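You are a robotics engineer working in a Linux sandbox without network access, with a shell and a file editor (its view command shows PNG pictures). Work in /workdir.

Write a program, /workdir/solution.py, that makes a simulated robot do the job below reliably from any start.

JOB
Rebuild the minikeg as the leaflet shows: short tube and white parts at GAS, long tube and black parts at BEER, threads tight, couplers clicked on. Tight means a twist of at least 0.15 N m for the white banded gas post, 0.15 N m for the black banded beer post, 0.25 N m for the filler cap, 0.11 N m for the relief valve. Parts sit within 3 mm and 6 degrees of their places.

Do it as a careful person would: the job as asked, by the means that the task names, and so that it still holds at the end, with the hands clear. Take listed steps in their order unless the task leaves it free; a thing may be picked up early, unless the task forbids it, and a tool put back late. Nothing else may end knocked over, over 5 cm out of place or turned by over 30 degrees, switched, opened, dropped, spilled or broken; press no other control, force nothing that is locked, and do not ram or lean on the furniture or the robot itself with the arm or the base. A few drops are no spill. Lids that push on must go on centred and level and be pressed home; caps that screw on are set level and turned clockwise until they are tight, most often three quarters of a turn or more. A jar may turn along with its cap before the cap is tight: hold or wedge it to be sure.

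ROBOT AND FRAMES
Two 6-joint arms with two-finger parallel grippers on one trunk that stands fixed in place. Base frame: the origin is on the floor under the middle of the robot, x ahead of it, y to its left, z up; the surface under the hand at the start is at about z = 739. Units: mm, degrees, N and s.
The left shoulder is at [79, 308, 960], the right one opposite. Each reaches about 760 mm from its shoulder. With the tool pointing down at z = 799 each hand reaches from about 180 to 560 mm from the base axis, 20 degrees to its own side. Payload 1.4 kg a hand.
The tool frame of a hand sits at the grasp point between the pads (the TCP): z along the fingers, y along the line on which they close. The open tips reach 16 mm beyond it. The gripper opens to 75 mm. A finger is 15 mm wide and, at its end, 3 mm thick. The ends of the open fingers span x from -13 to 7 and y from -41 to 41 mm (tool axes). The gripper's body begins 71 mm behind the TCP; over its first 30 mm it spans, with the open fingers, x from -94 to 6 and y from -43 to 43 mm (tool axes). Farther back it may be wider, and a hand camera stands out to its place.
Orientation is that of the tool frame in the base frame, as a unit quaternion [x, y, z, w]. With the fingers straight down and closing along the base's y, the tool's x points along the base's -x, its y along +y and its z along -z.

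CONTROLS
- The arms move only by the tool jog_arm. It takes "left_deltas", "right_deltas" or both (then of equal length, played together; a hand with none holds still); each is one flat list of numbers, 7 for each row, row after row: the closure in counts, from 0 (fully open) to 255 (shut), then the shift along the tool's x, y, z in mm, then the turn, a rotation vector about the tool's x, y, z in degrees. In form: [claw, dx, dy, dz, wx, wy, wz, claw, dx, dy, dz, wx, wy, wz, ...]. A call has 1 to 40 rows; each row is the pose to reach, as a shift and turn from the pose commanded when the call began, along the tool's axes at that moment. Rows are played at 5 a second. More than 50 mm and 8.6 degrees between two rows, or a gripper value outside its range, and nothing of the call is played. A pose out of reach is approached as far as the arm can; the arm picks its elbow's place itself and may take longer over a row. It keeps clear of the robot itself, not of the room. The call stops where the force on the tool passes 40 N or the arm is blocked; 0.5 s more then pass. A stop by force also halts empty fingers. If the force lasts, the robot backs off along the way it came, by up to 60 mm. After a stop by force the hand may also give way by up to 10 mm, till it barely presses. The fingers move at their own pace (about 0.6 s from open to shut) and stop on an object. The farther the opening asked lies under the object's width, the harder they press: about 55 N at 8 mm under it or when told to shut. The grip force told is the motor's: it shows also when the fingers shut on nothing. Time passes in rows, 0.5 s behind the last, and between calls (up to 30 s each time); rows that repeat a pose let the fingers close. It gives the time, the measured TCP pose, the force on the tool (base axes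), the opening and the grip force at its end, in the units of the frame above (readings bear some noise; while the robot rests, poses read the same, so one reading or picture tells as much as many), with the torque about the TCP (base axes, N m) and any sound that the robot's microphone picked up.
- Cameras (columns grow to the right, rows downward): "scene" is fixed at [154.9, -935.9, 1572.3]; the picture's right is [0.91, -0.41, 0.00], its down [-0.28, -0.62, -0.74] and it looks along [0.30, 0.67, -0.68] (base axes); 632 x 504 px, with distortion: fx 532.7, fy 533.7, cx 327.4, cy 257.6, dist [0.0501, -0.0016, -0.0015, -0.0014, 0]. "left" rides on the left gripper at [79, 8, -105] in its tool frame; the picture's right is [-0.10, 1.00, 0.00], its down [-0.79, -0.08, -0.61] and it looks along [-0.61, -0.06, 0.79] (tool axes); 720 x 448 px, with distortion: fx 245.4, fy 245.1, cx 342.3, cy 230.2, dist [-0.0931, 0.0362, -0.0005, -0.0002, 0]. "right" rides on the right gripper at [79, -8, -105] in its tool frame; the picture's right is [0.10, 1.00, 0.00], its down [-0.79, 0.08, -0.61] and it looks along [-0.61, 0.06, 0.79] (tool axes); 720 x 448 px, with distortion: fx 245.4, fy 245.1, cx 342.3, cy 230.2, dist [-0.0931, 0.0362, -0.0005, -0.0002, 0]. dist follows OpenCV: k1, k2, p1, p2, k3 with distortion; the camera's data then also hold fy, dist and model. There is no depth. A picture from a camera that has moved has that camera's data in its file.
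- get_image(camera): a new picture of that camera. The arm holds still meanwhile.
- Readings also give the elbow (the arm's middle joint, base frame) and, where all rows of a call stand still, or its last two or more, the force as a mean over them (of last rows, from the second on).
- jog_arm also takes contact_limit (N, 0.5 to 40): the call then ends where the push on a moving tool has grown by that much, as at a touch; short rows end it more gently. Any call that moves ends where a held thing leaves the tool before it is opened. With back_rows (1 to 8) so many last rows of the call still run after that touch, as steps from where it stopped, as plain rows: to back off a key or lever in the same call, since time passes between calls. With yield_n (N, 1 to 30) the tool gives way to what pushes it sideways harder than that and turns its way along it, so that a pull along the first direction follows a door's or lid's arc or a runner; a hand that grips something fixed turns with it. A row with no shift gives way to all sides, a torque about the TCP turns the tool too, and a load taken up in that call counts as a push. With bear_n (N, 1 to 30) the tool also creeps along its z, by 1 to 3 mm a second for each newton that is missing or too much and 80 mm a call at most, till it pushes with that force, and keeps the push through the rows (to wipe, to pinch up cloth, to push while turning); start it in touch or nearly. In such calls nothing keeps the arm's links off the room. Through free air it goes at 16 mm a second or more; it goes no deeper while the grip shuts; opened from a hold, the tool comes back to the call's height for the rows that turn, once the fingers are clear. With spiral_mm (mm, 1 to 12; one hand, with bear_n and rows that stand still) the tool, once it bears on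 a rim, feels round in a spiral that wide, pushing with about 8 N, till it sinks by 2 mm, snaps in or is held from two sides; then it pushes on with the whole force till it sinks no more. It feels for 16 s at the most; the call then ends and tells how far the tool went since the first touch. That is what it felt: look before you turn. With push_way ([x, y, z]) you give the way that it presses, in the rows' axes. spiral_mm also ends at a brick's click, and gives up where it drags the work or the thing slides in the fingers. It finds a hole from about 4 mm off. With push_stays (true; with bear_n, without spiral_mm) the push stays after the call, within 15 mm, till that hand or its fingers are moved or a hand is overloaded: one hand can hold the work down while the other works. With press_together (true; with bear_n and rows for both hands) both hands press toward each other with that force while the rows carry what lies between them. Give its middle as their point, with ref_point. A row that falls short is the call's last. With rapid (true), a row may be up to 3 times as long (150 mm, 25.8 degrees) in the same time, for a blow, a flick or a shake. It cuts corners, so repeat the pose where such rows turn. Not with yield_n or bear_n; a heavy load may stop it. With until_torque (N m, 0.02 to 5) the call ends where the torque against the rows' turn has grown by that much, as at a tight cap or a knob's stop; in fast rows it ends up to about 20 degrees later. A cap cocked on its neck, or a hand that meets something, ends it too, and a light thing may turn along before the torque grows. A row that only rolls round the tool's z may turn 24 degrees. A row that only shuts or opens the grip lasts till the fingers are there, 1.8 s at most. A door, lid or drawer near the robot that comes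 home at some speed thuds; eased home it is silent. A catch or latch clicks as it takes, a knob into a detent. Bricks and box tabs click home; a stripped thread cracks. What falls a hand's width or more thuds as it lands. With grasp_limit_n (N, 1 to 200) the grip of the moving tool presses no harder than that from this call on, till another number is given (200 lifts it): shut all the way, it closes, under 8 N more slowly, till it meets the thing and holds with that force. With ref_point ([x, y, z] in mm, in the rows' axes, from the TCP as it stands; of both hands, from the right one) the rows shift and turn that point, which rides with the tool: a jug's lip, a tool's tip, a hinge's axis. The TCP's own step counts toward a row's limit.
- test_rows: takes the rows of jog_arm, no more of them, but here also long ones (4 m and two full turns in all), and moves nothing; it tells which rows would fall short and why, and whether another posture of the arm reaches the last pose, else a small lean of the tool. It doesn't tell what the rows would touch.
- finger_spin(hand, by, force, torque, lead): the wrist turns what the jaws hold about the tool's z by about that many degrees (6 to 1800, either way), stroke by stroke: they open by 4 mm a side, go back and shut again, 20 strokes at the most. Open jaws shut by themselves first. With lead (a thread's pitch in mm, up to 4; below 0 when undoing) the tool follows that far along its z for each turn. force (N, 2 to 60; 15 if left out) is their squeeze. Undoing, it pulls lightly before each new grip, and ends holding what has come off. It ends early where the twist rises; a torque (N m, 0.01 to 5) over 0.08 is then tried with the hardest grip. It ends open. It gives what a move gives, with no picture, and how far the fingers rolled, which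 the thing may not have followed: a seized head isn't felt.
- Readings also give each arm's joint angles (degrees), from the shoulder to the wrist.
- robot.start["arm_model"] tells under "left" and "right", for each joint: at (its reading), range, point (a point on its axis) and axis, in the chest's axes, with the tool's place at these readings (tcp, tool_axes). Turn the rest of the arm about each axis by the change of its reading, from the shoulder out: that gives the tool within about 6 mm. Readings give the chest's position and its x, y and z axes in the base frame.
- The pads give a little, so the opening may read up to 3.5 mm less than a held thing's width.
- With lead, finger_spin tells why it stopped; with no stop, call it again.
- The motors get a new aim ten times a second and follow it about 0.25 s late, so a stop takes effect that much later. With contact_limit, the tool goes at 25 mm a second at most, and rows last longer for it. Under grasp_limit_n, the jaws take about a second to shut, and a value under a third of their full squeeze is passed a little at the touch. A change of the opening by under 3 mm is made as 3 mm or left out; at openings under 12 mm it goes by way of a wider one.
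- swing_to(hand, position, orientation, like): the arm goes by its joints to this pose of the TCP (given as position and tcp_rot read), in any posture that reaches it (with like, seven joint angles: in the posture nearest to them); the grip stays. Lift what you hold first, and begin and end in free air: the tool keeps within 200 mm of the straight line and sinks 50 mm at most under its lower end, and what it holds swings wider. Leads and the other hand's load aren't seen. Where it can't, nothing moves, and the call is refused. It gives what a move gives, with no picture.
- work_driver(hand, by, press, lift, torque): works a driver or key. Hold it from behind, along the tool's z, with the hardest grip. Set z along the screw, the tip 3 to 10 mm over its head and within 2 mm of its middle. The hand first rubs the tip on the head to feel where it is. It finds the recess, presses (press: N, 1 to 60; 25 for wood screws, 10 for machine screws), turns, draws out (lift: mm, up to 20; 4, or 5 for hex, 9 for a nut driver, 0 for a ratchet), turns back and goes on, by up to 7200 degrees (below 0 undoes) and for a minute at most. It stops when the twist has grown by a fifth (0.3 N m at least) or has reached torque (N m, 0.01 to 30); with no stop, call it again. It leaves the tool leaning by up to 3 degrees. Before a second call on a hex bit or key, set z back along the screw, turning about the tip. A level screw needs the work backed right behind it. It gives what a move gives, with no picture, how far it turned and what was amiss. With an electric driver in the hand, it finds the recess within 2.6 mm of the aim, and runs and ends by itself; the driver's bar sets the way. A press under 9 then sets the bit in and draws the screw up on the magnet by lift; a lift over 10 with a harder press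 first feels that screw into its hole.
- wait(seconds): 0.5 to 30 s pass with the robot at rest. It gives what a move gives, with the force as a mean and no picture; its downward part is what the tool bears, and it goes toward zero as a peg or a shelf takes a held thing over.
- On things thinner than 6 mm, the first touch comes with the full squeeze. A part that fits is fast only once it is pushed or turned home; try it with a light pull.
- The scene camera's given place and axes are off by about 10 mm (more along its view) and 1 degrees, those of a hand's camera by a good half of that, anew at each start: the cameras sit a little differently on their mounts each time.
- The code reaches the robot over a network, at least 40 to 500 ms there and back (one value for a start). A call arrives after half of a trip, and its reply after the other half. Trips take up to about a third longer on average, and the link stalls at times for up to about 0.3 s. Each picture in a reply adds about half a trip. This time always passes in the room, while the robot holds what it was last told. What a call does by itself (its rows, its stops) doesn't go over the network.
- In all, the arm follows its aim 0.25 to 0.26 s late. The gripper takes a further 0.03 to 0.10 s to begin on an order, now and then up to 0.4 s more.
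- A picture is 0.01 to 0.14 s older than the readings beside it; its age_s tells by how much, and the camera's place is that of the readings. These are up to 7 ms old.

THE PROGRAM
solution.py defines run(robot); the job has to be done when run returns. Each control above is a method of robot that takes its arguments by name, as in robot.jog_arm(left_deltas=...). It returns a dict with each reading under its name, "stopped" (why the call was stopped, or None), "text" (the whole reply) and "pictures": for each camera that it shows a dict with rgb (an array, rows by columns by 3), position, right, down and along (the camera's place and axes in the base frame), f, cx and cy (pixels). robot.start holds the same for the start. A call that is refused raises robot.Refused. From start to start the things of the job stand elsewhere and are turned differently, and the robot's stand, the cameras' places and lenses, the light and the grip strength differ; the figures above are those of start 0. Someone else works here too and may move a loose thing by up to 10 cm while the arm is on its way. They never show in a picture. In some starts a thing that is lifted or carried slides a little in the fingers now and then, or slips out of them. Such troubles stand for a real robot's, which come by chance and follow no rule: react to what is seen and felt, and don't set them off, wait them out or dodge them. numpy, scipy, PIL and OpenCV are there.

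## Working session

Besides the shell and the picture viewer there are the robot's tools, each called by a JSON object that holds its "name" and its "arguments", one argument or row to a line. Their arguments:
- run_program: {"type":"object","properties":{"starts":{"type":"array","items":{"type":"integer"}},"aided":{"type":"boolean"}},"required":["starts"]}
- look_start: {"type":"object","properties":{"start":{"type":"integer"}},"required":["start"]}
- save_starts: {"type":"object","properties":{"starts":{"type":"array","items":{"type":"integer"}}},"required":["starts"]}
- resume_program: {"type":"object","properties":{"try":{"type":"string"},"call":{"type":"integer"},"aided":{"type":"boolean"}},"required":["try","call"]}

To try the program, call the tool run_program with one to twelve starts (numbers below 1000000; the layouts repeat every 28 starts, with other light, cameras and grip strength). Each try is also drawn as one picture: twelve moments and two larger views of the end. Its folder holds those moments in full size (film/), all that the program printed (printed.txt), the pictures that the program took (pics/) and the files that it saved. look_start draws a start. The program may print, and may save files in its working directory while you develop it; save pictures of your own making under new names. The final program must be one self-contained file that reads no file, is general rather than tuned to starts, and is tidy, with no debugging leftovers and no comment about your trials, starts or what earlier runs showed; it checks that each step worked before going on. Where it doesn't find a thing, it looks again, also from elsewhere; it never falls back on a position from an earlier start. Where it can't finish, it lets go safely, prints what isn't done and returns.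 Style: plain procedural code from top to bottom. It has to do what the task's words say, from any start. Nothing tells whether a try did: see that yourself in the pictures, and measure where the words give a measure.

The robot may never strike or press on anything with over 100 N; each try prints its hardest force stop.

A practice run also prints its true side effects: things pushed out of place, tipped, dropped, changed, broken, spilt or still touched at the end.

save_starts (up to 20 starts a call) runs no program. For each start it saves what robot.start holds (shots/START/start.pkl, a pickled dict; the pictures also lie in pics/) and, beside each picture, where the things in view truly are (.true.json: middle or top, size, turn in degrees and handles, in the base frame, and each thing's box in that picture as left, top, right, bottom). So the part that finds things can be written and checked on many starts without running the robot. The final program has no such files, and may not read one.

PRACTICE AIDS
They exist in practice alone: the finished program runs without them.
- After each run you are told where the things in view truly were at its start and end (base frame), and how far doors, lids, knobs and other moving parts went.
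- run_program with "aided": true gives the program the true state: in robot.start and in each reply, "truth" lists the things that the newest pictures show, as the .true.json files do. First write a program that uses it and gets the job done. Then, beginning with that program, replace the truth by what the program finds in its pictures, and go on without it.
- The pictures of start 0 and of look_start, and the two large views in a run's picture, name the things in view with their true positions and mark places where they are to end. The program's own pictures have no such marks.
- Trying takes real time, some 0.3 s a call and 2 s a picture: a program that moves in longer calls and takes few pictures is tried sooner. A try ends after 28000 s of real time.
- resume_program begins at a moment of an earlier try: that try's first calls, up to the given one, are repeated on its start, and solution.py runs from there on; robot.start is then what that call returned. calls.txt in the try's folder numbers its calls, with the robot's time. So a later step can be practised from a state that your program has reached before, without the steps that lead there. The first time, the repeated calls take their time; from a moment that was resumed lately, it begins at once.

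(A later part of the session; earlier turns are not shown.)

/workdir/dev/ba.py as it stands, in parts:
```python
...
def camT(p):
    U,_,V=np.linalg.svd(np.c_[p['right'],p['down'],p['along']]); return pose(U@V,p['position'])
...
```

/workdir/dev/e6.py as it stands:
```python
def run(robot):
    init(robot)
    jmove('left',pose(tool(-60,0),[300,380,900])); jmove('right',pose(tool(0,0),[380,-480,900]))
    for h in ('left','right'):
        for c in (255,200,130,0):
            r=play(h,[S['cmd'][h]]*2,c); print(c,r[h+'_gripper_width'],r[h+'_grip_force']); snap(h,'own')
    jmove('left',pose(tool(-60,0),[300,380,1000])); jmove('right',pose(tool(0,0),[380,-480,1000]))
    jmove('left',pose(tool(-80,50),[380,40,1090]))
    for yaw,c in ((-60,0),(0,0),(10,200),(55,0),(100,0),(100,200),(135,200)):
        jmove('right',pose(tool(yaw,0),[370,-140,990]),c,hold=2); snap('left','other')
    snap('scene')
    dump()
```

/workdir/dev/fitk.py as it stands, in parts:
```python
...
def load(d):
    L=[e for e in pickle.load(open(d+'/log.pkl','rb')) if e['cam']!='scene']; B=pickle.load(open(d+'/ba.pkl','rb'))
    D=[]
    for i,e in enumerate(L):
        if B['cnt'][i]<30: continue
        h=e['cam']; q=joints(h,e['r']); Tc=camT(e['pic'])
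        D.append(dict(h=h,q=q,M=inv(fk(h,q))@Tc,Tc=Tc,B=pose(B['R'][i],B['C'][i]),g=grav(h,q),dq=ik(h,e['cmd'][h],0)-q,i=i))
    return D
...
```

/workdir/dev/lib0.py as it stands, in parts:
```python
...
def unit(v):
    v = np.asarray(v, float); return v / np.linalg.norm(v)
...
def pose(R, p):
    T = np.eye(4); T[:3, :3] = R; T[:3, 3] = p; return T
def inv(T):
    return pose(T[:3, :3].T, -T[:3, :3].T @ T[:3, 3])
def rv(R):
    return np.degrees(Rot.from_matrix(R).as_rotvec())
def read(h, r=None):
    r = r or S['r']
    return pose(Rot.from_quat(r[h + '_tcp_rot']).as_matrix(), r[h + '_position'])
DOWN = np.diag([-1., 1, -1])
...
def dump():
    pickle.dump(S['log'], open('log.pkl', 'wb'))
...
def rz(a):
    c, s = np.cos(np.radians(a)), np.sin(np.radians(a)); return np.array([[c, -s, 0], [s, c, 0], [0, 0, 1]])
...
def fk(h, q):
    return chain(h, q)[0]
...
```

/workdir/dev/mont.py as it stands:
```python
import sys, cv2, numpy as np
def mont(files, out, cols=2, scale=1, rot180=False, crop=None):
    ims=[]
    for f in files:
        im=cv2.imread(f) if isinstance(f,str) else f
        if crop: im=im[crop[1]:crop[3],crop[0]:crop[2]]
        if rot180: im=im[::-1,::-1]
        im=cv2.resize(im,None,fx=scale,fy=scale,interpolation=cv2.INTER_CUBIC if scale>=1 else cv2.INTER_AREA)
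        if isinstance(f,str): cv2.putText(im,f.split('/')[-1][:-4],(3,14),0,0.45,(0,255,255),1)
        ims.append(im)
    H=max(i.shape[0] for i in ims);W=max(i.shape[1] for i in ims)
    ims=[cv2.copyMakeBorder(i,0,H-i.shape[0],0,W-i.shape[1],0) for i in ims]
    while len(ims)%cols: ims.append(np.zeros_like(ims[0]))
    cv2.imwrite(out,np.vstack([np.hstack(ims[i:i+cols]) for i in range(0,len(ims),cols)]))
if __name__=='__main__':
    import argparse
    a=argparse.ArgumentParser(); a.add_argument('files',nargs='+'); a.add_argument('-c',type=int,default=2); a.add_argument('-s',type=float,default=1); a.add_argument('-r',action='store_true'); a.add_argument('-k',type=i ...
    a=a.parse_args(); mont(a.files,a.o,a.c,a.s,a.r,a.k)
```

{"name": "run_program", "arguments": {
  "starts": [1],
  "aided": true
}}

```text
start 1: the program ran to its end; ended at 39 s after 35 calls; force stops 0; side effects: none; picture: runs/009_start1/film.png
truly, at the start (base frame, mm): minikeg middle [434.0, -54.0, 815.0], turned 49.0 degrees; short gas tube middle [603.0, 30.0, 765.0], turned 66.0 degrees; poppet valve middle [254.0, 35.0, 745.0], turned -14.0 degrees; long beer tube middle [595.0, 210.0, 810.0], turned -79.0 degrees; poppet valve middle [244.0, 102.0, 753.0], turned 23.0 degrees; sealing ring middle [250.0, 37.0, 743.0], turned 91.0 degrees; white banded gas post middle [272.0, 325.0, 752.0], turned -67.0 degrees; gas coupler middle [428.0, -236.0, 753.0], turned 158.0 degrees; black banded beer post middle [651.0, 319.0, 752.0], turned 64.0 degrees; beer coupler middle [522.0, -268.0, 753.0], turned 70.0 degrees; filler cap middle [328.0, -283.0, 753.0], turned -20.0 degrees; relief valve middle [475.0, 288.0, 750.0], turned 106.0 degrees; parts block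 middle [427.0, 195.0, 748.0], turned -90.0 degrees; tube rack middle [601.0, 179.0, 757.0], turned -79.0 degrees
truly, at the end (base frame, mm): minikeg middle [434.0, -54.0, 815.0], turned 49.0 degrees; short gas tube middle [603.0, 30.0, 765.0], turned 66.0 degrees; poppet valve middle [254.0, 35.0, 745.0], turned -14.0 degrees; long beer tube middle [595.0, 210.0, 810.0], turned -79.0 degrees; poppet valve middle [244.0, 102.0, 753.0], turned 23.0 degrees; sealing ring middle [250.0, 37.0, 743.0], turned 91.0 degrees; white banded gas post middle [272.0, 325.0, 752.0], turned -67.0 degrees; gas coupler middle [428.0, -236.0, 753.0], turned 158.0 degrees; black banded beer post middle [651.0, 319.0, 752.0], turned 64.0 degrees; beer coupler middle [522.0, -268.0, 753.0], turned 70.0 degrees; filler cap middle [328.0, -283.0, 753.0], turned -20.0 degrees; relief valve middle [475.0, 288.0, 750.0], turned 106.0 degrees; parts block middle [427.0, 195.0, 748.0], turned -90.0 degrees; tube rack middle [601.0, 179.0, 757.0], turned -79.0 degrees; leaflet middle [742.0, -350.0, 872.0], turned -85.0 degrees
255 0.0 41.8
200 16.0 0.0
130 36.9 0.0
0 74.9 0.0
255 0.0 42.7
200 16.0 0.1
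130 36.9 0.1
0 74.9 0.1
unreachable [ 380. -480. 1000.]
```

```bash
cd /workdir; python3 dev/mont.py $(ls runs/009_start1/pics/*left.png | tail -7| head -6) -r -c 3 -s 2 -k 250 90 490 400
```

```text
(no output)
```

View /workdir/tmp/a.png

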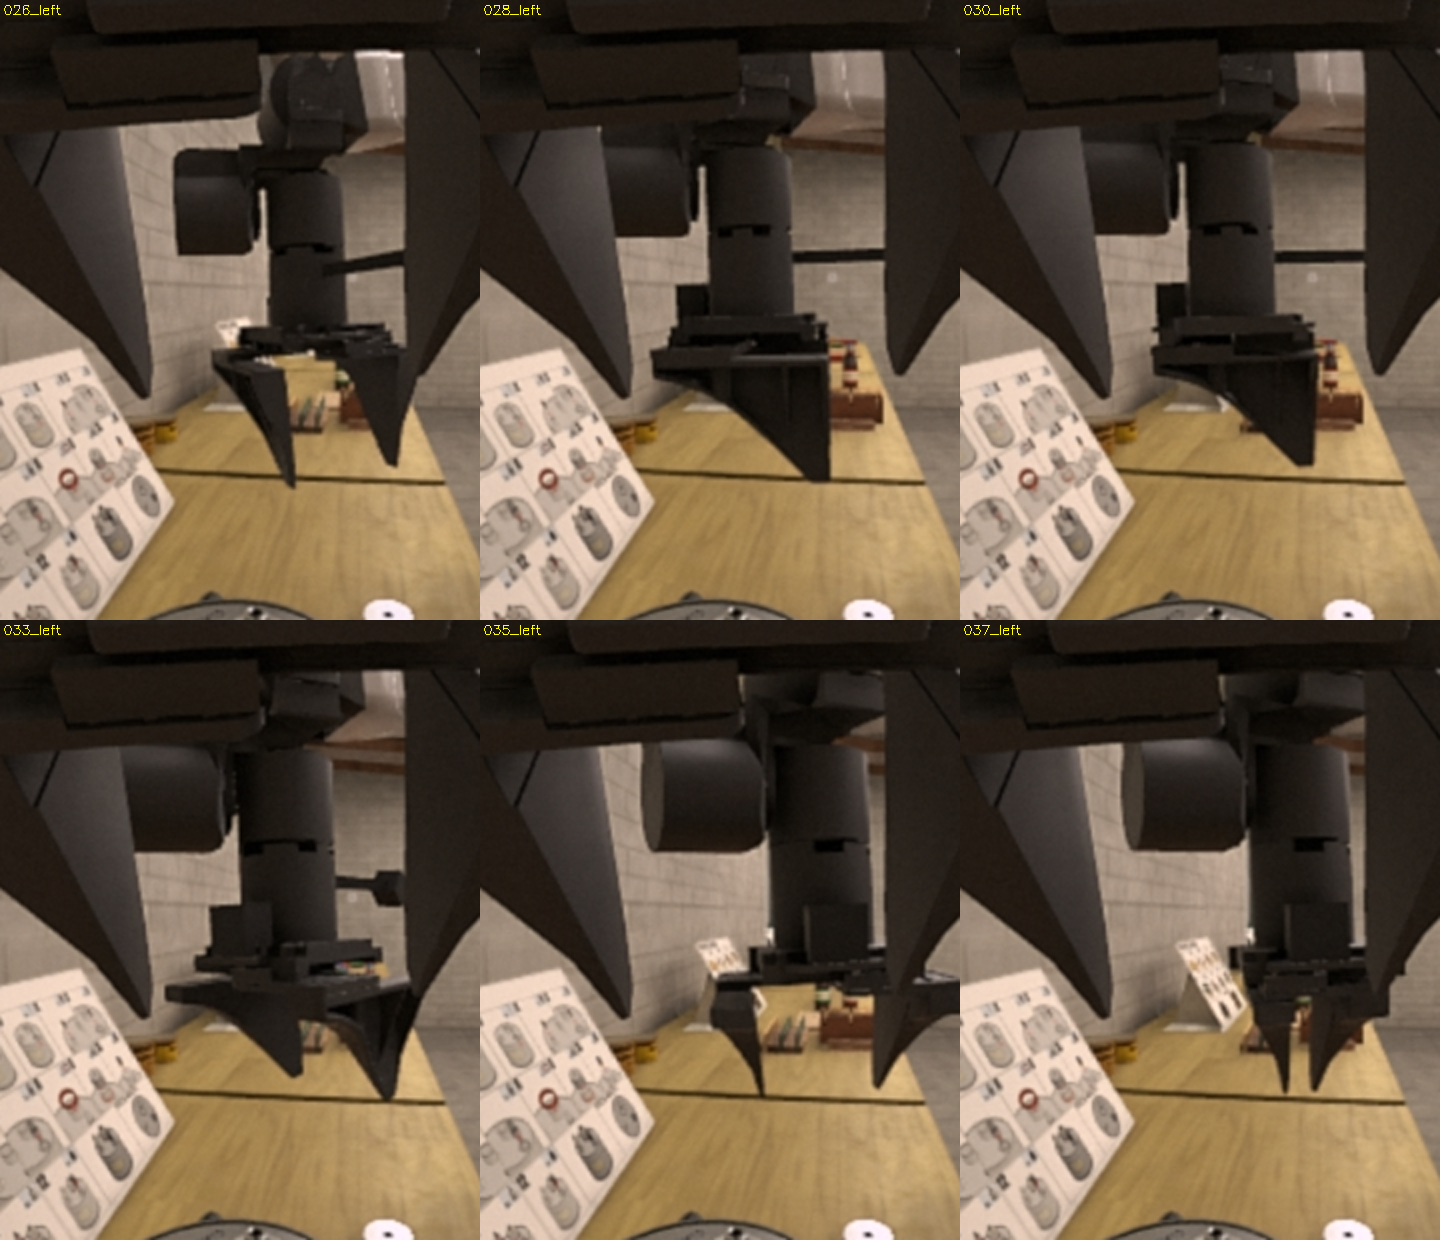

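```bash
cd /workdir; cat > dev/k1.py <<'E'
import sys; sys.path.insert(0,'/workdir/dev')
from fitk import *
from mont import mont
def project(pic,T,P):
    c=(P-T[:3,3])@T[:3,:3]; z=np.maximum(c[...,2],1e-3); x=c[...,0]/z;y=c[...,1]/z; r=np.minimum(x*x+y*y,5); k1,k2,p1,p2,_=pic['dist']; s=1+k1*r+k2*r*r
    return np.stack([pic['cx']+pic['f']*(x*s+2*p1*x*y+p2*(r+2*x*x)),pic['cy']+pic['fy']*(y*s+p1*(r+2*y*y)+2*p2*x*y)],-1)
def world(d):
    D=load(d)
    def cam(x,e):
        y=x[7:25] if e['h']=='left' else x[25:43]
        return fk(e['h'],e['q']+y[:6]+y[12:18]*e['g'])@e['M']@pose(Rot.from_rotvec(np.radians(y[9:12])).as_matrix(),y[6:9])
    def B(x,e):
        G=Rot.from_rotvec(np.radians(x[3:6])).as_matrix()
        return pose(G@e['B'][:3,:3],G@(e['B'][:3,3]-[400,0,900])*(1+x[6]/100)+[400,0,900]+x[:3])
    def f(x):
        out=[]
        for e in D:
            T=cam(x,e);b=B(x,e); out.append(np.r_[T[:3,3]-b[:3,3],4*rv(T[:3,:3]@b[:3,:3].T)])
        return np.r_[np.ravel(out),x[:7]*0.001,x[7:]*0.1]
    x=least_squares(f,np.zeros(43),method='lm').x
    return {e['i']:B(x,e) for e in D},x
if __name__=='__main__':
    d='runs/006_start1'; W,x=world(d); L=pickle.load(open(d+'/log.pkl','rb')); pickle.dump((W,x),open(d+'/world.pkl','wb'))
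    K=pose(rz(49),[434,-54,739])
    ids=sorted(W,key=lambda i:-unit(W[i][:3,3]-[434,-54,870])[2])
    ims=[]
    for i in (ids[0],ids[3],ids[20]):
        g=np.arange(-100,100,.4); P=np.stack(np.broadcast_arrays(g[None],-g[:,None],130.),-1)@K[:3,:3].T+K[:3,3]
        uv=project(L[i]['pic'],W[i],P).astype(np.float32); im=cv2.remap(L[i]['pic']['rgb'][...,::-1].copy(),uv[...,0],uv[...,1],cv2.INTER_CUBIC)
        for k in range(0,500,50): im[k,::3]=(0,255,0); im[::3,k]=(0,255,0)
        ims.append(im); print(i,(inv(K)@W[i])[:3,3])
    mont(ims,'tmp/a.png',3)
    for s in range(6):
        st=pickle.load(open(f'shots/{s}/start.pkl','rb'))
        for h in ('left','right'):
            p=st['pictures'][h]; M=inv(read(h,st))@camT(p); print(s,h,M[:3,3],rv(M[:3,:3]),p['f'],p['cx'],p['cy'],p['rgb'].shape)
E
python3 dev/k1.py
```

```text
13 [ 39.76  12.62 375.15]
43 [-53.79  56.82 326.39]
20 [-55.28 154.92 270.69]
0 left [  78.7     7.46 -103.95] [-28.4  -31.42  91.78] 245.4 342.3 230.2 (448, 720, 3)
0 right [  78.29   -6.86 -104.23] [-30.52 -27.71  81.06] 245.4 342.3 230.2 (448, 720, 3)
1 left [  78.89    7.59 -104.17] [-28.21 -31.29  91.76] 245.4 342.3 230.2 (448, 720, 3)
1 right [  78.11   -6.9  -104.33] [-30.35 -27.65  81.15] 245.4 342.3 230.2 (448, 720, 3)
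2 left [  78.78    7.74 -104.09] [-28.39 -31.45  91.86] 245.4 342.3 230.2 (448, 720, 3)
2 right [  77.99   -6.77 -104.21] [-30.56 -27.81  81.16] 245.4 342.3 230.2 (448, 720, 3)
3 left [  79.12    7.72 -103.89] [-28.39 -31.48  91.76] 245.4 342.3 230.2 (448, 720, 3)
3 right [  78.26   -6.92 -104.13] [-30.53 -27.76  81.03] 245.4 342.3 230.2 (448, 720, 3)
4 left [  78.81    7.6  -103.94] [-28.47 -31.36  91.65] 245.4 342.3 230.2 (448, 720, 3)
4 right [  77.96   -6.81 -103.93] [-30.7  -27.66  81.07] 245.4 342.3 230.2 (448, 720, 3)
5 left [  78.97    7.48 -103.9 ] [-28.43 -31.4   91.76] 245.4 342.3 230.2 (448, 720, 3)
5 right [  78.25   -6.54 -104.28] [-30.56 -27.72  81.03] 245.4 342.3 230.2 (448, 720, 3)
```

View /workdir/tmp/a.png

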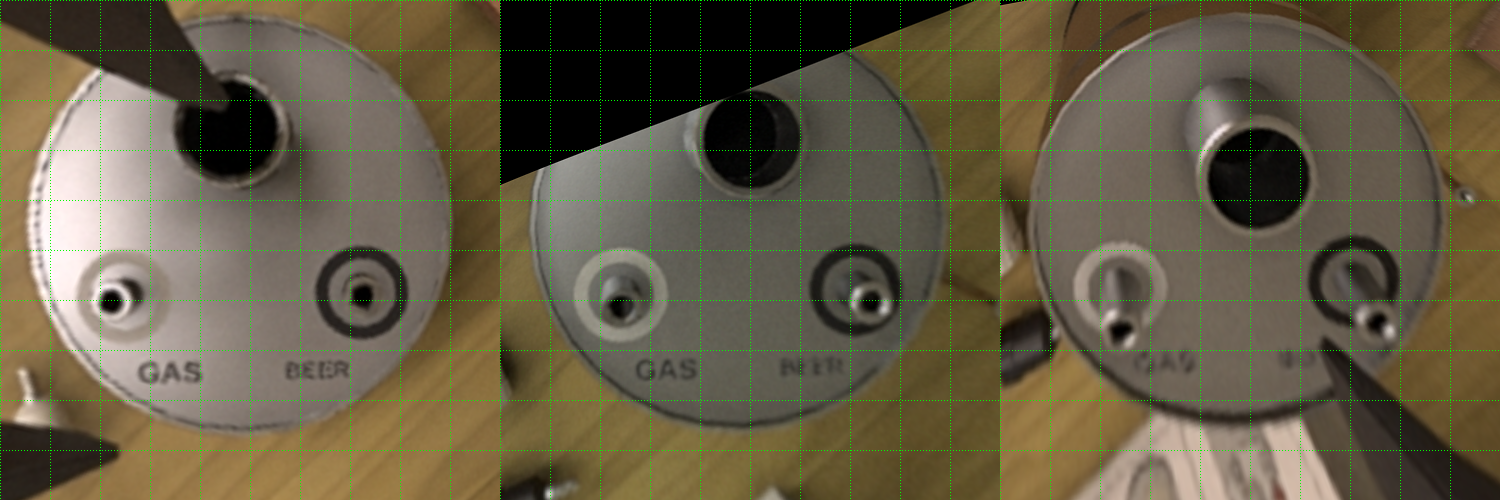

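```bash
cd /workdir; cat > dev/k2.py <<'E'
import sys; sys.path.insert(0,'/workdir/dev')
from k1 import *
names='sx sy ny ro ri sb sh so nb nh no rr rz'.split()
g0=np.array([48,-28,36,18.5,12.5,4.7,17,8,19.5,25,22.5,85,1.])
def circles(g):
    sx,sy,ny,ro,ri,sb,sh,so,nb,nh,no,rr,rz_=g
    return [(-sx,sy,0,ro,-1),(-sx,sy,0,ri,1),(sx,sy,0,ro,1),(sx,sy,0,ri,-1),(-sx,sy,sh,sb,1),(sx,sy,sh,sb,1),(0,ny,nh,nb,1),(0,0,rz_,rr,0)]
NS=[32,24,32,24,12,12,36,72]
def pts(g):
    P=[];N=[];pol=[];idx=[]
    for k,((x,y,z,r,p),n) in enumerate(zip(circles(g),NS)):
        a=np.arange(n)*2*np.pi/n; d=np.c_[np.cos(a),np.sin(a),0*a]; P.append([x,y,z]+r*d);N.append(np.c_[-d[:,1],d[:,0],0*a]);pol+=[p]*n;idx+=[k]*n
    return np.vstack(P),np.vstack(N),np.array(pol),np.array(idx)
def hid(P,e,c,r,z1):
    t=np.clip((z1-P[:,2])/(e[2]-P[:,2]),0,1); d=(e-P)[:,:2]; a=P[:,:2]-c; s=np.clip(-(a*d).sum(1)/(d*d).sum(1),0,t)
    return (np.linalg.norm(a+s[:,None]*d,axis=1)<r)&(t>0)
mask=np.full((448,720),255,np.uint8); cv2.fillPoly(mask,[np.array([[265,175],[300,185],[305,330],[380,330],[380,185],[425,175],[555,335],[495,448],[185,448],[115,335]])],0); mask[:5]=0;mask[-5:]=0;mask[:,:5]=0;mask[:,-5:]=0
for d,kt in (('runs/006_start1',(434,-54,739,49)),('runs/006_start9',(388,-60,735,84))):
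    W,_=world(d); L=pickle.load(open(d+'/log.pkl','rb')); ids=sorted(W)
    K0=pose(rz(kt[3]),[kt[0],kt[1],kt[2]+127])
    def Kp(x): return K0@pose(Rot.from_rotvec(np.radians(x[3:6])).as_matrix(),x[:3])
    def meas(K,g,reach):
        P,D,pol,idx=pts(g); out=[]
        for i in ids:
            pic=L[i]['pic']; T=inv(K)@W[i]; e=T[:3,3]; uv=project(pic,T,P); t=project(pic,T,P+D*.1)-uv; t/=np.linalg.norm(t,axis=1)[:,None]; n=np.c_[-t[:,1],t[:,0]]
            ok=mask[np.clip(uv[:,1],0,447).astype(int),np.clip(uv[:,0],0,719).astype(int)]>0
            for c,r,z in (((-g[0],g[1]),10.5,g[6]-.5),((g[0],g[1]),10.5,g[6]-.5),((0,g[2]),25,g[9]-.5)): ok&=~hid(P,e,np.array(c),r,z)
            s=np.arange(-reach-.5,reach+.51,.25); xy=(uv[:,None]+n[:,None]*s[None,:,None]).astype(np.float32)
            I=cv2.remap(pic['rgb'].astype(np.float32),xy[...,0],xy[...,1],cv2.INTER_CUBIC); G=I[:,4:]-I[:,:-4]
            E=np.where(pol[:,None]==0,np.linalg.norm(G-G.mean(2,keepdims=True),axis=2)*2,G.mean(2)*pol[:,None])
            out.append((i,ok,uv,n,E,s[2:-2]))
        return out
    best=max(((sum(m[4][m[1]].max(1).clip(0,25).sum() for m in meas(Kp([a,b,c,0,0,0]),g0,1.5)),a,b,c) for a in range(-12,13,3) for b in range(-12,13,3) for c in (-6,-3,0,3,6)))
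    x=np.r_[best[1:],0,0,0,g0].astype(float)
    for reach in (4,3,2,1.5,1.5):
        M=[]
        for i,ok,uv,n,E,s in meas(Kp(x),x[6:],reach):
            k=E.argmax(1); ok=ok&(E.max(1)>6)&(k>0)&(k<len(s)-1); M.append((i,ok,(uv+n*s[k][:,None])[ok],n[ok]))
        def f(x):
            P=pts(x[6:])[0]; Ki=inv(Kp(x))
            return np.concatenate([((project(L[i]['pic'],Ki@W[i],P[ok])-uv)*n).sum(1) for i,ok,uv,n in M])
        r=least_squares(f,x,loss='soft_l1',f_scale=.5); x=r.x
    print(x[:6],dict(zip(names,x[6:].round(2).tolist())))
    idx=np.concatenate([pts(g0)[3][m[1]] for m in M]); print([round(float(np.std(r.fun[idx==k])),2) for k in range(8)])
E
python3 dev/k2.py
```

```text
[-4.17  9.67 -0.54  0.61  0.61  0.96] {'sx': 48.18, 'sy': -28.11, 'ny': 36.09, 'ro': 19.01, 'ri': 13.42, 'sb': 4.04, 'sh': 12.76, 'so': 805.06, 'nb': 17.67, 'nh': 21.88, 'no': -894.85, 'rr': 85.1, 'rz': 1.53}
[0.35, 0.37, 0.39, 0.39, 0.59, 0.58, 0.43, 0.56]
[-7.59 11.38  0.85  0.46  0.4  -0.54] {'sx': 48.21, 'sy': -28.2, 'ny': 35.99, 'ro': 19.01, 'ri': 13.49, 'sb': 4.12, 'sh': 12.85, 'so': -21183.1, 'nb': 17.72, 'nh': 22.09, 'no': -1589.35, 'rr': 85.02, 'rz': 1.73}
[0.37, 0.39, 0.34, 0.34, 0.55, 0.51, 0.45, 0.56]
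```

```bash
cd /workdir; python3 - <<'E'
import sys; sys.path.insert(0,'/workdir/dev')
from k1 import *
L=pickle.load(open('runs/009_start1/log.pkl','rb'))
ims=[]
for i in (7,5):
    im=L[i]['pic']['rgb'][170:400,130:540,::-1]; im=(255*(im/255.)**.6).astype(np.uint8); im=cv2.resize(im,None,fx=3,fy=3,interpolation=cv2.INTER_CUBIC)
    for u in range(140,540,20): cv2.putText(im,str(u),((u-130)*3-10,10),0,.35,(0,0,255)); im[12::12,(u-130)*3+1]=(0,255,0)
    for v in range(180,400,20): cv2.putText(im,str(v),(0,(v-170)*3+4),0,.35,(0,0,255)); im[(v-170)*3+1,30::12]=(0,255,0)
    ims.append(im)
mont(ims,'tmp/a.png',1)
E
```

```text
(no output)
```

View /workdir/tmp/a.png

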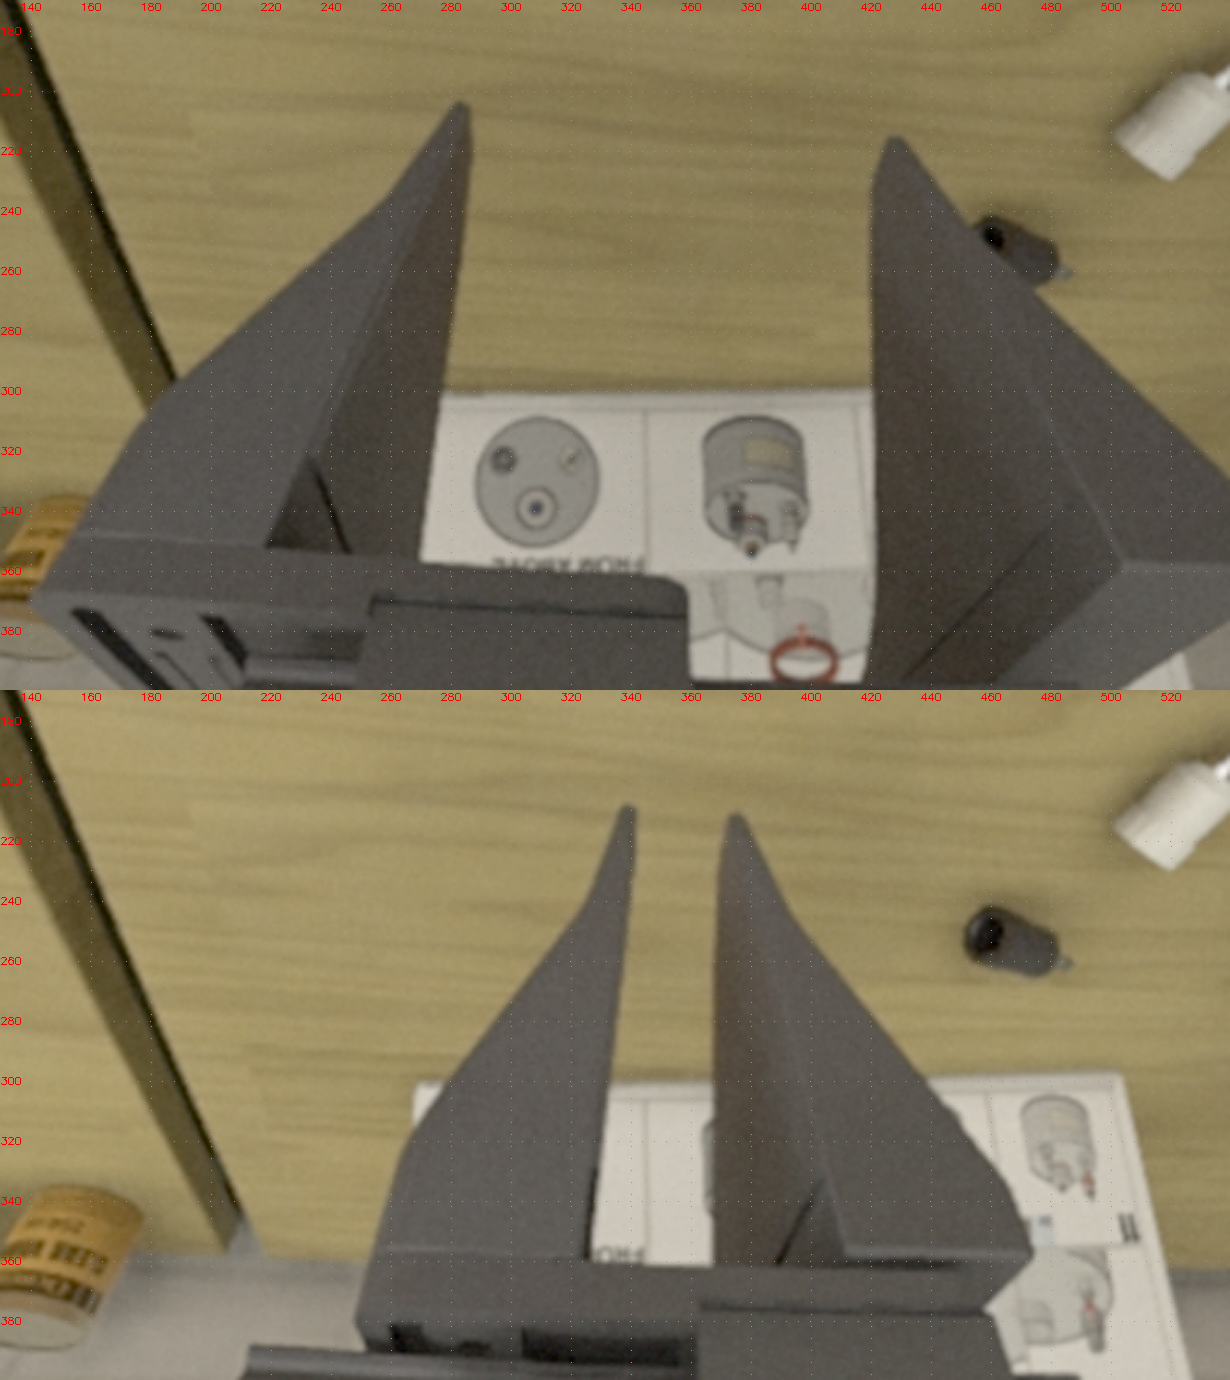

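```bash
cd /workdir; mkdir -p src; cat > src/10_geometry.py <<'E'
import itertools

import cv2
import numpy as np
from scipy.spatial import ConvexHull
from scipy.spatial.transform import Rotation

HANDS = ("left", "right")
OTHER = {"left": "right", "right": "left"}
MIRROR = {"left": -1, "right": 1}
X, Y, Z = np.eye(3)
RANDOM = np.random.default_rng(0)


# ---------------------------------------------------------------- geometry

def unit(v):
    v = np.asarray(v, float)
    return v / (np.linalg.norm(v, axis=-1, keepdims=True) + 1e-12)


def norm(v):
    return np.linalg.norm(v, axis=-1)


def cos_sin(degrees):
    return np.cos(np.radians(degrees)), np.sin(np.radians(degrees))


def rx(degrees):
    c, s = cos_sin(degrees)
    return np.array([[1, 0, 0], [0, c, -s], [0, s, c]])


def ry(degrees):
    c, s = cos_sin(degrees)
    return np.array([[c, 0, s], [0, 1, 0], [-s, 0, c]])


def rz(degrees):
    c, s = cos_sin(degrees)
    return np.array([[c, -s, 0], [s, c, 0], [0, 0, 1]])


def pose(R=np.eye(3), p=(0, 0, 0)):
    T = np.eye(4)
    T[:3, :3], T[:3, 3] = R, p
    return T


def shift(p):
    return pose(p=p)


def inverse(T):
    return pose(T[:3, :3].T, -T[:3, :3].T @ T[:3, 3])


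def apply(T, points):
    return np.asarray(points, float) @ T[:3, :3].T + T[:3, 3]


def from_step(step):
    """The pose for a shift in mm and a rotation vector in degrees."""
    return pose(cv2.Rodrigues(np.radians(np.asarray(step[3:], float)))[0], step[:3])


def to_step(T):
    return np.r_[T[:3, 3], Rotation.from_matrix(T[:3, :3]).as_rotvec(degrees=True)]


def heading(v):
    return np.degrees(np.arctan2(v[1], v[0]))


def angle(a, b):
    return np.degrees(np.arccos(np.clip(unit(a) @ unit(b), -1, 1)))


def wrap(degrees):
    return (degrees + 180) % 360 - 180


def turn_onto(a, b):
    """The least rotation that takes direction a to direction b."""
    return from_step(np.r_[0, 0, 0, unit(np.cross(a, b)) * angle(a, b)])[:3, :3]


def corners(xs, ys, zs):
    return np.array(list(itertools.product(xs, ys, zs)), float)


# ---------------------------------------------------------------- kinematics

# Joint angles are counted as on the right arm; the left arm is its mirror image.
ARM_BASE = {"left": np.array([60, 300, 960.0]), "right": np.array([60, -300, 960.0])}
SHOULDER, UPPER_ARM, FOREARM, FOREARM_BEND, WRIST = 20.0, 264.0, 252.24, 13.76, 74.0
WRIST_TO_TCP = np.array([44.0, 0.0, 166.4])
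JOINT_MIN = np.array([-140, -88, 2, -88, -88, -118.0])
JOINT_MAX = np.array([140, 118, 175, 88, 88, 118.0])
LINK_WEIGHTS = np.array([14.4, 9.6, 4.6, 3.9, 6.9])


def chain(hand, q):
    """The tool's pose, and a point and the axis of each joint."""
    base = rz(q[0])
    shoulder = ARM_BASE[hand] + base[:, 0] * SHOULDER
    elbow = shoulder + base @ ry(q[1])[:, 2] * UPPER_ARM
    wrist = elbow + base @ ry(q[1] + q[2] - FOREARM_BEND)[:, 2] * FOREARM
    link = base @ ry(q[1] + q[2] + q[3])
    cuff = wrist + link[:, 2] * WRIST
    R = link @ rx(q[4]) @ rz(q[5])
    points = np.array([ARM_BASE[hand], shoulder, elbow, wrist, cuff, cuff])
    axes = np.array([Z, base[:, 1], base[:, 1], base[:, 1], link[:, 0], R[:, 2]])
    return pose(R, cuff + R @ WRIST_TO_TCP), points, axes


def forward(hand, q):
    return chain(hand, q)[0]


def solve(hand, T, margin=6.0):
    """Joint angles for a tool pose, or None where they come within the margin of a limit."""
    cuff = T[:3, 3] - T[:3, :3] @ WRIST_TO_TCP - ARM_BASE[hand]
    q1 = heading(cuff)
    R = rz(-q1) @ T[:3, :3]
    pitch = np.degrees(np.arctan2(R[0, 2], R[2, 2])) % 360
    q5 = np.degrees(np.arcsin(np.clip(-R[1, 2], -1, 1)))
    q6 = heading((ry(pitch) @ rx(q5)).T @ R[:, 0])
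    c, s = cos_sin(pitch)
    out, up = np.hypot(*cuff[:2]) - SHOULDER - WRIST * s, cuff[2] - WRIST * c
    cosine = (out ** 2 + up ** 2 - UPPER_ARM ** 2 - FOREARM ** 2) / (2 * UPPER_ARM * FOREARM)
    if not -1 < cosine < cos_sin(3 * max(margin, 0))[0]:
        return None
    bend = np.arccos(cosine)
    q2 = np.degrees(np.arctan2(out, up) - np.arctan2(FOREARM * np.sin(bend), UPPER_ARM + FOREARM * cosine))
    q3 = np.degrees(bend) + FOREARM_BEND
    q = np.array([q1, q2, q3, pitch - q2 - q3, q5, q6])
    return q if np.all(q > JOINT_MIN + margin) and np.all(q < JOINT_MAX - margin) else None


def gravity_torque(hand, q):
    T, points, axes = chain(hand, q)
    middles = np.vstack([(points[1:4] + points[2:5]) / 2, points[4] + np.outer([30, 80], T[:3, 2])])
    arms = middles[None] - points[:, None]
    lever = arms[..., 0] * axes[:, 1:2] - arms[..., 1] * axes[:, 0:1]
    return np.triu(lever, -1) @ LINK_WEIGHTS / 1000

E
cat > src/30_edges.py <<'E'

# ---------------------------------------------------------------- fitting outlines to pictures

def project(lens, camera, points):
    """Pixels of points; those behind the camera land far outside the picture."""
    local = (points - camera[:3, 3]) @ camera[:3, :3]
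    depth = np.maximum(local[..., 2], 0.01)
    x, y = local[..., 0] / depth, local[..., 1] / depth
    k1, k2, p1, p2 = lens["dist"][:4]
    r = np.minimum(x * x + y * y, 6)
    scale = 1 + k1 * r + k2 * r * r + 2 * p1 * np.clip(y, -3, 3) + 2 * p2 * np.clip(x, -3, 3)
    return np.stack([lens["cx"] + lens["f"] * (x * scale + p2 * r), lens["cy"] + lens["fy"] * (y * scale + p1 * r)], -1)


def pixels(view, points):
    return project(view["lens"], view["camera"], np.asarray(points, float))


def rays(view, uv):
    lens = view["lens"]
    K = np.array([[lens["f"], 0, lens["cx"]], [0, lens["fy"], lens["cy"]], [0, 0, 1]])
    flat = cv2.undistortPointsIter(np.asarray(uv, float).reshape(-1, 1, 2), K, lens["dist"], None, None, (3, 20, 1e-4))
    return unit(np.c_[flat[:, 0], np.ones(len(flat))] @ view["camera"][:3, :3].T)


def in_frame(view, uv, border=4):
    height, width = view["rgb"].shape[:2]
    return (uv.min(-1) > border) & (uv[..., 0] < width - 1 - border) & (uv[..., 1] < height - 1 - border)


def sample(image, uv, how=cv2.INTER_LINEAR):
    return cv2.remap(image, np.clip(uv, -9, 3000).astype(np.float32), None, how, borderMode=cv2.BORDER_REPLICATE)


def behind_cylinder(points, eye, radius, low, high):
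    """Which points an upright cylinder round the origin hides from the eye."""
    way = eye - points
    rise = np.where(np.abs(way[:, 2]) < 1e-6, 1e-6, way[:, 2])
    a, b = (low - points[:, 2]) / rise, (high - points[:, 2]) / rise
    first, last = np.maximum(np.minimum(a, b), 0), np.minimum(np.maximum(a, b), 1)
    nearest = -(points[:, :2] * way[:, :2]).sum(1) / ((way[:, :2] ** 2).sum(1) + 1e-9)
    nearest = np.clip(nearest, first, last)
    return (last > first) & (norm(points[:, :2] + nearest[:, None] * way[:, :2]) < radius)


def behind_hull(points, eye, planes, margin):
    """Which points a convex body, grown by the margin, hides from the eye."""
    outside = points @ planes[:, :3].T + planes[:, 3] - margin
    rate = (eye - points) @ planes[:, :3].T + 1e-9
    crossing = -outside / rate
    return np.where(rate < 0, crossing, 0).max(1, initial=0) < np.where(rate > 0, crossing, 1).min(1, initial=1)


def visible(view, points):
    """Which points the view shows, given the hands and the round bodies that stand in the way."""
    eye = view["camera"][:3, 3]
    seen = in_frame(view, pixels(view, points))
    for T, planes, margin in view["hulls"]:
        back = inverse(T)
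        seen &= ~behind_hull(apply(back, points), apply(back, eye), planes, margin)
    for T, radius, low, high in view["cylinders"]:
        back = inverse(T)
        seen &= ~behind_cylinder(apply(back, points), apply(back, eye), radius, low, high)
    return seen


def circle(radius, centre=(0, 0, 0), contrast=0, spacing=2.5):
    """Outline rows: point, tangent, contrast (1: darker inside, -1: lighter inside, 0: either)."""
    c, s = cos_sin(np.linspace(0, 360, max(8, int(2 * np.pi * radius / spacing)), endpoint=False))
    return np.c_[np.c_[c, s, 0 * c] * radius + centre, -s, c, 0 * c, np.full(len(c), contrast)]


def line(a, b, contrast=0, spacing=2.5):
    a, b = np.asarray(a, float), np.asarray(b, float)
    n = max(1, int(round(norm(b - a) / spacing)))
    return np.c_[a + np.outer((np.arange(n) + 0.5) / n, b - a), np.tile(np.r_[unit(b - a), contrast], (n, 1))]


def find_edges(view, outline, T, moves, offsets):
    """For each visible outline point: how the moves shift it across the outline, and the edges met on that line."""
    rows = outline(apply(inverse(T), view["camera"][:3, 3]))
    rows = rows[visible(view, apply(T, rows[:, :3]))]
    if not len(rows):
        return np.zeros((0, len(moves))), np.zeros((0, len(offsets)))
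    uv = pixels(view, apply(T, rows[:, :3]))
    along = pixels(view, apply(T, rows[:, :3] + 0.05 * rows[:, 3:6])) - uv
    across = unit(np.c_[-along[:, 1], along[:, 0]])
    shifts = [((pixels(view, apply(T @ from_step(move * 0.01), rows[:, :3])) - uv) * across).sum(1) * 100 for move in moves]
    stride = int(round(1 / (offsets[1] - offsets[0])))
    span = np.linspace(offsets[0] - 0.5, offsets[-1] + 0.5, len(offsets) + stride)
    strip = sample(view["rgb"], uv[:, None] + across[:, None] * span[None, :, None], cv2.INTER_CUBIC)
    change = strip[:, stride:] - strip[:, :-stride]
    grey = change.mean(2)
    either = np.hypot(grey, 1.3 * norm(change - grey[..., None]))
    strength = np.where(rows[:, 6:] == 0, either, np.maximum(grey * rows[:, 6:], 0))
    peaks = np.zeros_like(strength)
    middle = strength[:, 1:-1]
    peaks[:, 1:-1] = middle * ((middle > strength[:, :-2]) & (middle >= strength[:, 2:]))
    return np.array(shifts).T, peaks ** 2 / (peaks ** 2 + view["faint"] ** 2)


def fit_outline(views, outline, T, moves, reaches, tries=1500):
    """Moves the pose T till its outline lies on edges in the views.

    Each row of moves is one standard deviation of a freedom, in the axes of T; reaches are search widths in pixels.
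    Gives the pose, the share of the outline that found an edge, the number of points seen, and the information matrix.
    """
    moves = np.asarray(moves, float)
    x = np.zeros(len(moves))
    for reach in reaches:
        offsets = np.arange(-reach, reach + 0.01, 0.25 if reach <= 4 else 0.5)
        found = [find_edges(view, outline, T @ from_step(x @ moves), moves, offsets) for view in views]
        J, edges = np.vstack([f[0] for f in found]), np.vstack([f[1] for f in found])
        if len(J) < 8:
            return dict(pose=T, match=0.0, points=len(J), information=np.zeros((len(x), len(x))), moved=x)
        index = np.arange(len(J))
        pairs = (J[:, :, None] * J[:, None, :]).reshape(len(J), -1)

        def columns(steps):
            return np.clip(np.rint((steps @ J.T + reach) / (offsets[1] - offsets[0])), 0, len(offsets) - 1).astype(int)

        def merit(steps):
            return np.log(density + 0.25)[index, columns(steps)].sum(1) - ((steps + x) ** 2).sum(1)

        spread = np.linalg.inv(np.eye(len(x)) + J.T @ J / len(J) * len(x) * 4 / reach ** 2)
        steps = RANDOM.normal(size=(tries if reach > 2 else 1, len(x))) @ np.linalg.cholesky(spread).T
        steps[0] = 0
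        for width in (max(reach / 6, 0.8), max(reach / 12, 0.55)):
            kernel = np.exp(-0.5 * ((offsets[:, None] - offsets) / width) ** 2)
            density = edges @ kernel
            target = (edges * offsets) @ kernel / (density + 1e-9)
            steps = steps[np.argsort(-merit(steps))[:24]]
            for _ in range(6):
                at = columns(steps)
                weight = (density / (density + 0.25))[index, at] / (2 * width ** 2)
                H = (weight @ pairs).reshape(-1, len(x), len(x))
                steps = np.linalg.solve(H + np.eye(len(x)), ((weight * target[index, at]) @ J - x)[..., None])[..., 0]
        best = np.argmax(merit(steps))
        x = x + steps[best]
    match = np.minimum(density[index, columns(steps[best])], 1).mean()
    return dict(pose=T @ from_step(x @ moves), match=match, points=len(J), information=H[best], moved=x)

E
cat > dev/f1.py <<'E'
import pickle,sys
exec(open('/workdir/src/10_geometry.py').read()+open('/workdir/src/30_edges.py').read())
np.set_printoptions(precision=2,suppress=True,linewidth=170)
from scipy.optimize import least_squares
import scipy.sparse as sp
def camT(p):
    U,_,V=np.linalg.svd(np.c_[p['right'],p['down'],p['along']]); return pose(U@V,p['position'])
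groups=[];MM={h:[] for h in HANDS}
for s in range(30):
    st=pickle.load(open(f'/workdir/shots/{s}/start.pkl','rb'))
    for h in HANDS:
        p=st['pictures'][h]; MM[h].append(to_step(inverse(pose(Rotation.from_quat(st[h+'_tcp_rot']).as_matrix(),st[h+'_position']))@camT(p)))
        groups.append([s,h,[(p,74.9)]])
M0={h:from_step(np.mean(MM[h],0)) for h in HANDS}; print({h:np.mean(MM[h],0) for h in HANDS})
for e in pickle.load(open('/workdir/runs/009_start1/log.pkl','rb'))[:8]:
    w=e['r'][e['cam']+'_gripper_width']
    if w>5: groups[2+HANDS.index(e['cam'])][2].append((e['pic'],w))
ZK=np.array([16,6,-4,-14,-24,-34,-44,-54.])
g0=np.r_[[2.5,4,5.5,9,13,17,20,22],[-3,-10,-18,-26,-35,-45,-56,-70],-58,0,0]
def model(g,h,w):
    th,xb=g[:8],g[8:16]; R=[];t=np.linspace(.15,.85,4)[:,None]
    for s in (-1,1):
        A=np.c_[np.full(8,6.),s*(w/2+th),ZK]; B=np.c_[xb,np.full(8,s*(w/2+g[17])),ZK]
        for k in range(7):
            R.append(np.c_[A[k]+t*(A[k+1]-A[k]),np.tile(np.r_[unit(A[k+1]-A[k]),-s],(4,1))])
            if (w>20 or s*MIRROR[h]>0) and k<6: R.append(np.c_[B[k]+t*(B[k+1]-B[k]),np.tile(np.r_[unit(B[k+1]-B[k]),s],(4,1))])
        R.append(np.array([[6,s*(w/2+y),16,0,1,0,-1] for y in (.9,1.2,1.5)]))
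    if w>70: R.append(np.array([[6,MIRROR[h]*y,g[16],0,1,0,-1] for y in np.linspace(-18,-2,10)]))
    return np.vstack(R)
def view(p,h): return dict(lens=p,rgb=p['rgb'].astype(np.float32),camera=M0[h],hulls=[],cylinders=[],faint=6)
g=g0.copy(); xs=np.zeros((len(groups),6))
SG=np.array([3,3,5,.7,.7,.7])
for it in range(5):
    obs=[];ms=[]
    for k,(s,h,pics) in enumerate(groups):
        if it<3:
            p,w=pics[0]; rows=model(g,h,w); B=inverse(M0[h]); rows=np.c_[apply(B,rows[:,:3]),rows[:,3:6]@B[:3,:3].T,rows[:,6]]
            f=fit_outline([view(p,h)],lambda e:rows,M0[h],np.diag(SG),(30,10,4)); ms.append(f['match'])
            xs[k]=to_step(inverse(inverse(M0[h])@f['pose']))
        for p,w in pics:
            rows=model(g,h,w); C=M0[h]@from_step(xs[k]); uv=project(p,C,rows[:,:3]); a=project(p,C,rows[:,:3]+.05*rows[:,3:6])-uv; n=unit(np.c_[-a[:,1],a[:,0]])
            R=(7,4,3,2,2)[it]; sp_=np.arange(-R-.5,R+.51,.125); I=sample(p['rgb'].astype(np.float32),uv[:,None]+n[:,None]*sp_[None,:,None],cv2.INTER_CUBIC).mean(2); E=(I[:,8:]-I[:,:-8])*rows[:,6:]
            j=E.argmax(1); ok=(E.max(1)>8)&(j>0)&(j<E.shape[1]-1); obs.append((k,h,p,w,ok,(uv+n*sp_[4:-4][j][:,None])[ok],n[ok]))
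    def f(x):
        g=x[:19]; xs=x[19:].reshape(-1,6); cache={}
        r=[]
        for k,h,p,w,ok,uv,n in obs:
            if (h,w) not in cache: cache[h,w]=model(g,h,w)
            r.append(((project(p,M0[h]@from_step(xs[k]),cache[h,w][ok,:3])-uv)*n).sum(1))
        return np.concatenate(r+[(xs/SG*.3).ravel(),(g-g0)*.01])
    rowk=np.concatenate([np.full(o[4].sum(),o[0]) for o in obs]+[np.repeat(np.arange(len(groups)),6),np.full(19,-1)])
    x=np.r_[g,xs.ravel()]
    for _ in range(5):
        r=f(x); J=np.zeros((len(r),len(x)))
        for j in range(19): d=np.zeros(len(x)); d[j]=1e-3; J[:,j]=(f(x+d)-r)*1e3
        for j in range(6):
            d=np.zeros(len(x)); d[19+j::6]=1e-3; c=(f(x+d)-r)*1e3; m=np.where(rowk>=0)[0]; J[m,19+6*rowk[m]+j]=c[m]
        w=1/(1+(r/.5)**2); w[-19-6*len(groups):]=1; x=x-np.linalg.solve(J.T@(J*w[:,None]),J.T@(r*w))
    g=x[:19];xs=x[19:].reshape(-1,6); print(it,np.median(abs(r)),np.percentile(ms or [0],[0,10,50]),g)
print(xs[0::2].mean(0),xs[1::2].mean(0),xs.std(0),abs(xs).max(0)); print(xs[[2,3,12,13,18,19]])
E
time python3 dev/f1.py
```

```text
{'left': array([  78.93,    7.53, -103.81,  -28.44,  -31.41,   91.75]), 'right': array([  78.15,   -6.8 , -104.14,  -30.55,  -27.73,   81.1 ])}
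0 0.21235679107806207 [0.33 0.37 0.4 ] [  2.72   4.54   6.19   8.51  12.86  16.86  20.9   24.11  -7.39 -17.32 -25.39 -31.73 -38.41 -44.93 -52.19 -70.   -57.53   0.74   0.  ]
1 0.19773697494437786 [0.59 0.61 0.68] [  2.84   4.63   6.13   8.4   12.68  16.66  20.77  24.39 -10.32 -19.22 -26.01 -32.6  -39.14 -46.13 -53.79 -70.   -57.98   1.1    0.  ]
2 0.19546818509060013 [0.6  0.64 0.71] [  2.89   4.67   6.16   8.38  12.66  16.61  20.68  24.42 -10.35 -19.39 -26.15 -32.81 -39.39 -46.35 -54.19 -70.   -58.31   1.16   0.  ]
3 0.17882834663688335 [0. 0. 0.] [  2.93   4.69   6.19   8.39  12.67  16.63  20.65  24.5  -10.33 -19.42 -26.18 -32.87 -39.43 -46.4  -54.27 -70.   -58.34   1.19   0.  ]
4 0.17633874613727818 [0. 0. 0.] [  2.93   4.7    6.19   8.39  12.68  16.62  20.64  24.52 -10.35 -19.47 -26.21 -32.89 -39.47 -46.42 -54.32 -70.   -58.35   1.2    0.  ]
[-0.17  1.83 -1.73  0.92  0.27  0.09] [-1.54  1.19 -0.76  0.75  0.28 -0.03] [3.74 3.1  7.28 0.34 0.33 0.39] [ 8.34  8.33 19.07  1.62  1.1   0.98]
[[-2.6  -0.2   1.69  0.66 -0.22  0.09]
 [-6.78 -3.97  8.52  0.53 -0.63  0.19]
 [-2.74  2.5  -4.83  0.78 -0.01  0.18]
 [-6.39 -4.53 19.07  0.41  0.78 -0.3 ]
 [ 3.14  0.67  0.19  1.14  0.48  0.19]
 [-3.27  1.73  8.83  0.21  0.67 -0.73]]
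real	0m7.223s
user	0m12.007s
sys	0m0.212s
```

```bash
cd /workdir; python3 - <<'E'
s=open('dev/f1.py').read()
s=s.replace("np.full(8,6.)","6.5+g[18]*(ZK-16)/100").replace("[[6,s*(w/2+y)","[[6.5,s*(w/2+y)").replace("[[6,MIRROR","[[6.5+g[18]*(g[16]-16)/100,MIRROR").replace("SG=np.array([3,3,5,.7,.7,.7])","SG=np.array([3.5,3.5,7,.45,.45,.45])")
s=s.replace("[2.5,4,5.5,9,13,17,20,22],[-3,-10,-18,-26,-35,-45,-56,-70],-58,0,0","[2.9,4.7,6.2,8.4,12.7,16.6,20.6,24.5],[-10,-19,-26,-33,-39.5,-46,-54,-70],-58.3,1.2,0")
open('dev/f1.py','w').write(s)
E
python3 dev/f1.py | tail -9
```

```text
3 0.16566663788067096 [0. 0. 0.] [  3.33   4.83   6.19   7.92  11.82  15.5   19.28  22.7   -8.66 -17.59 -24.38 -30.75 -37.14 -43.76 -51.09 -70.   -60.27   1.27  -4.  ]
4 0.16188480582818474 [0. 0. 0.] [  3.37   4.86   6.2    7.9   11.77  15.41  19.17  22.59  -8.56 -17.59 -24.31 -30.7  -37.09 -43.7  -51.   -70.   -60.48   1.3   -4.21]
[-0.63 -0.43 -3.51  0.14  0.42  0.19] [-0.98 -1.05 -2.59 -0.03  0.09 -0.13] [3.44 2.94 7.31 0.35 0.36 0.39] [ 7.15  7.61 17.5   0.77  1.31  1.04]
[[-3.   -2.06 -0.23  0.02 -0.09  0.19]
 [-6.04 -5.53  6.5  -0.01 -0.93  0.01]
 [-3.07  0.29 -6.67  0.04  0.07  0.28]
 [-4.94 -6.65 17.5  -0.4   0.23 -0.17]
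 [ 2.56 -1.52 -1.44  0.41  0.66  0.25]
 [-1.56 -0.51  6.9  -0.62  0.03 -0.6 ]]
```

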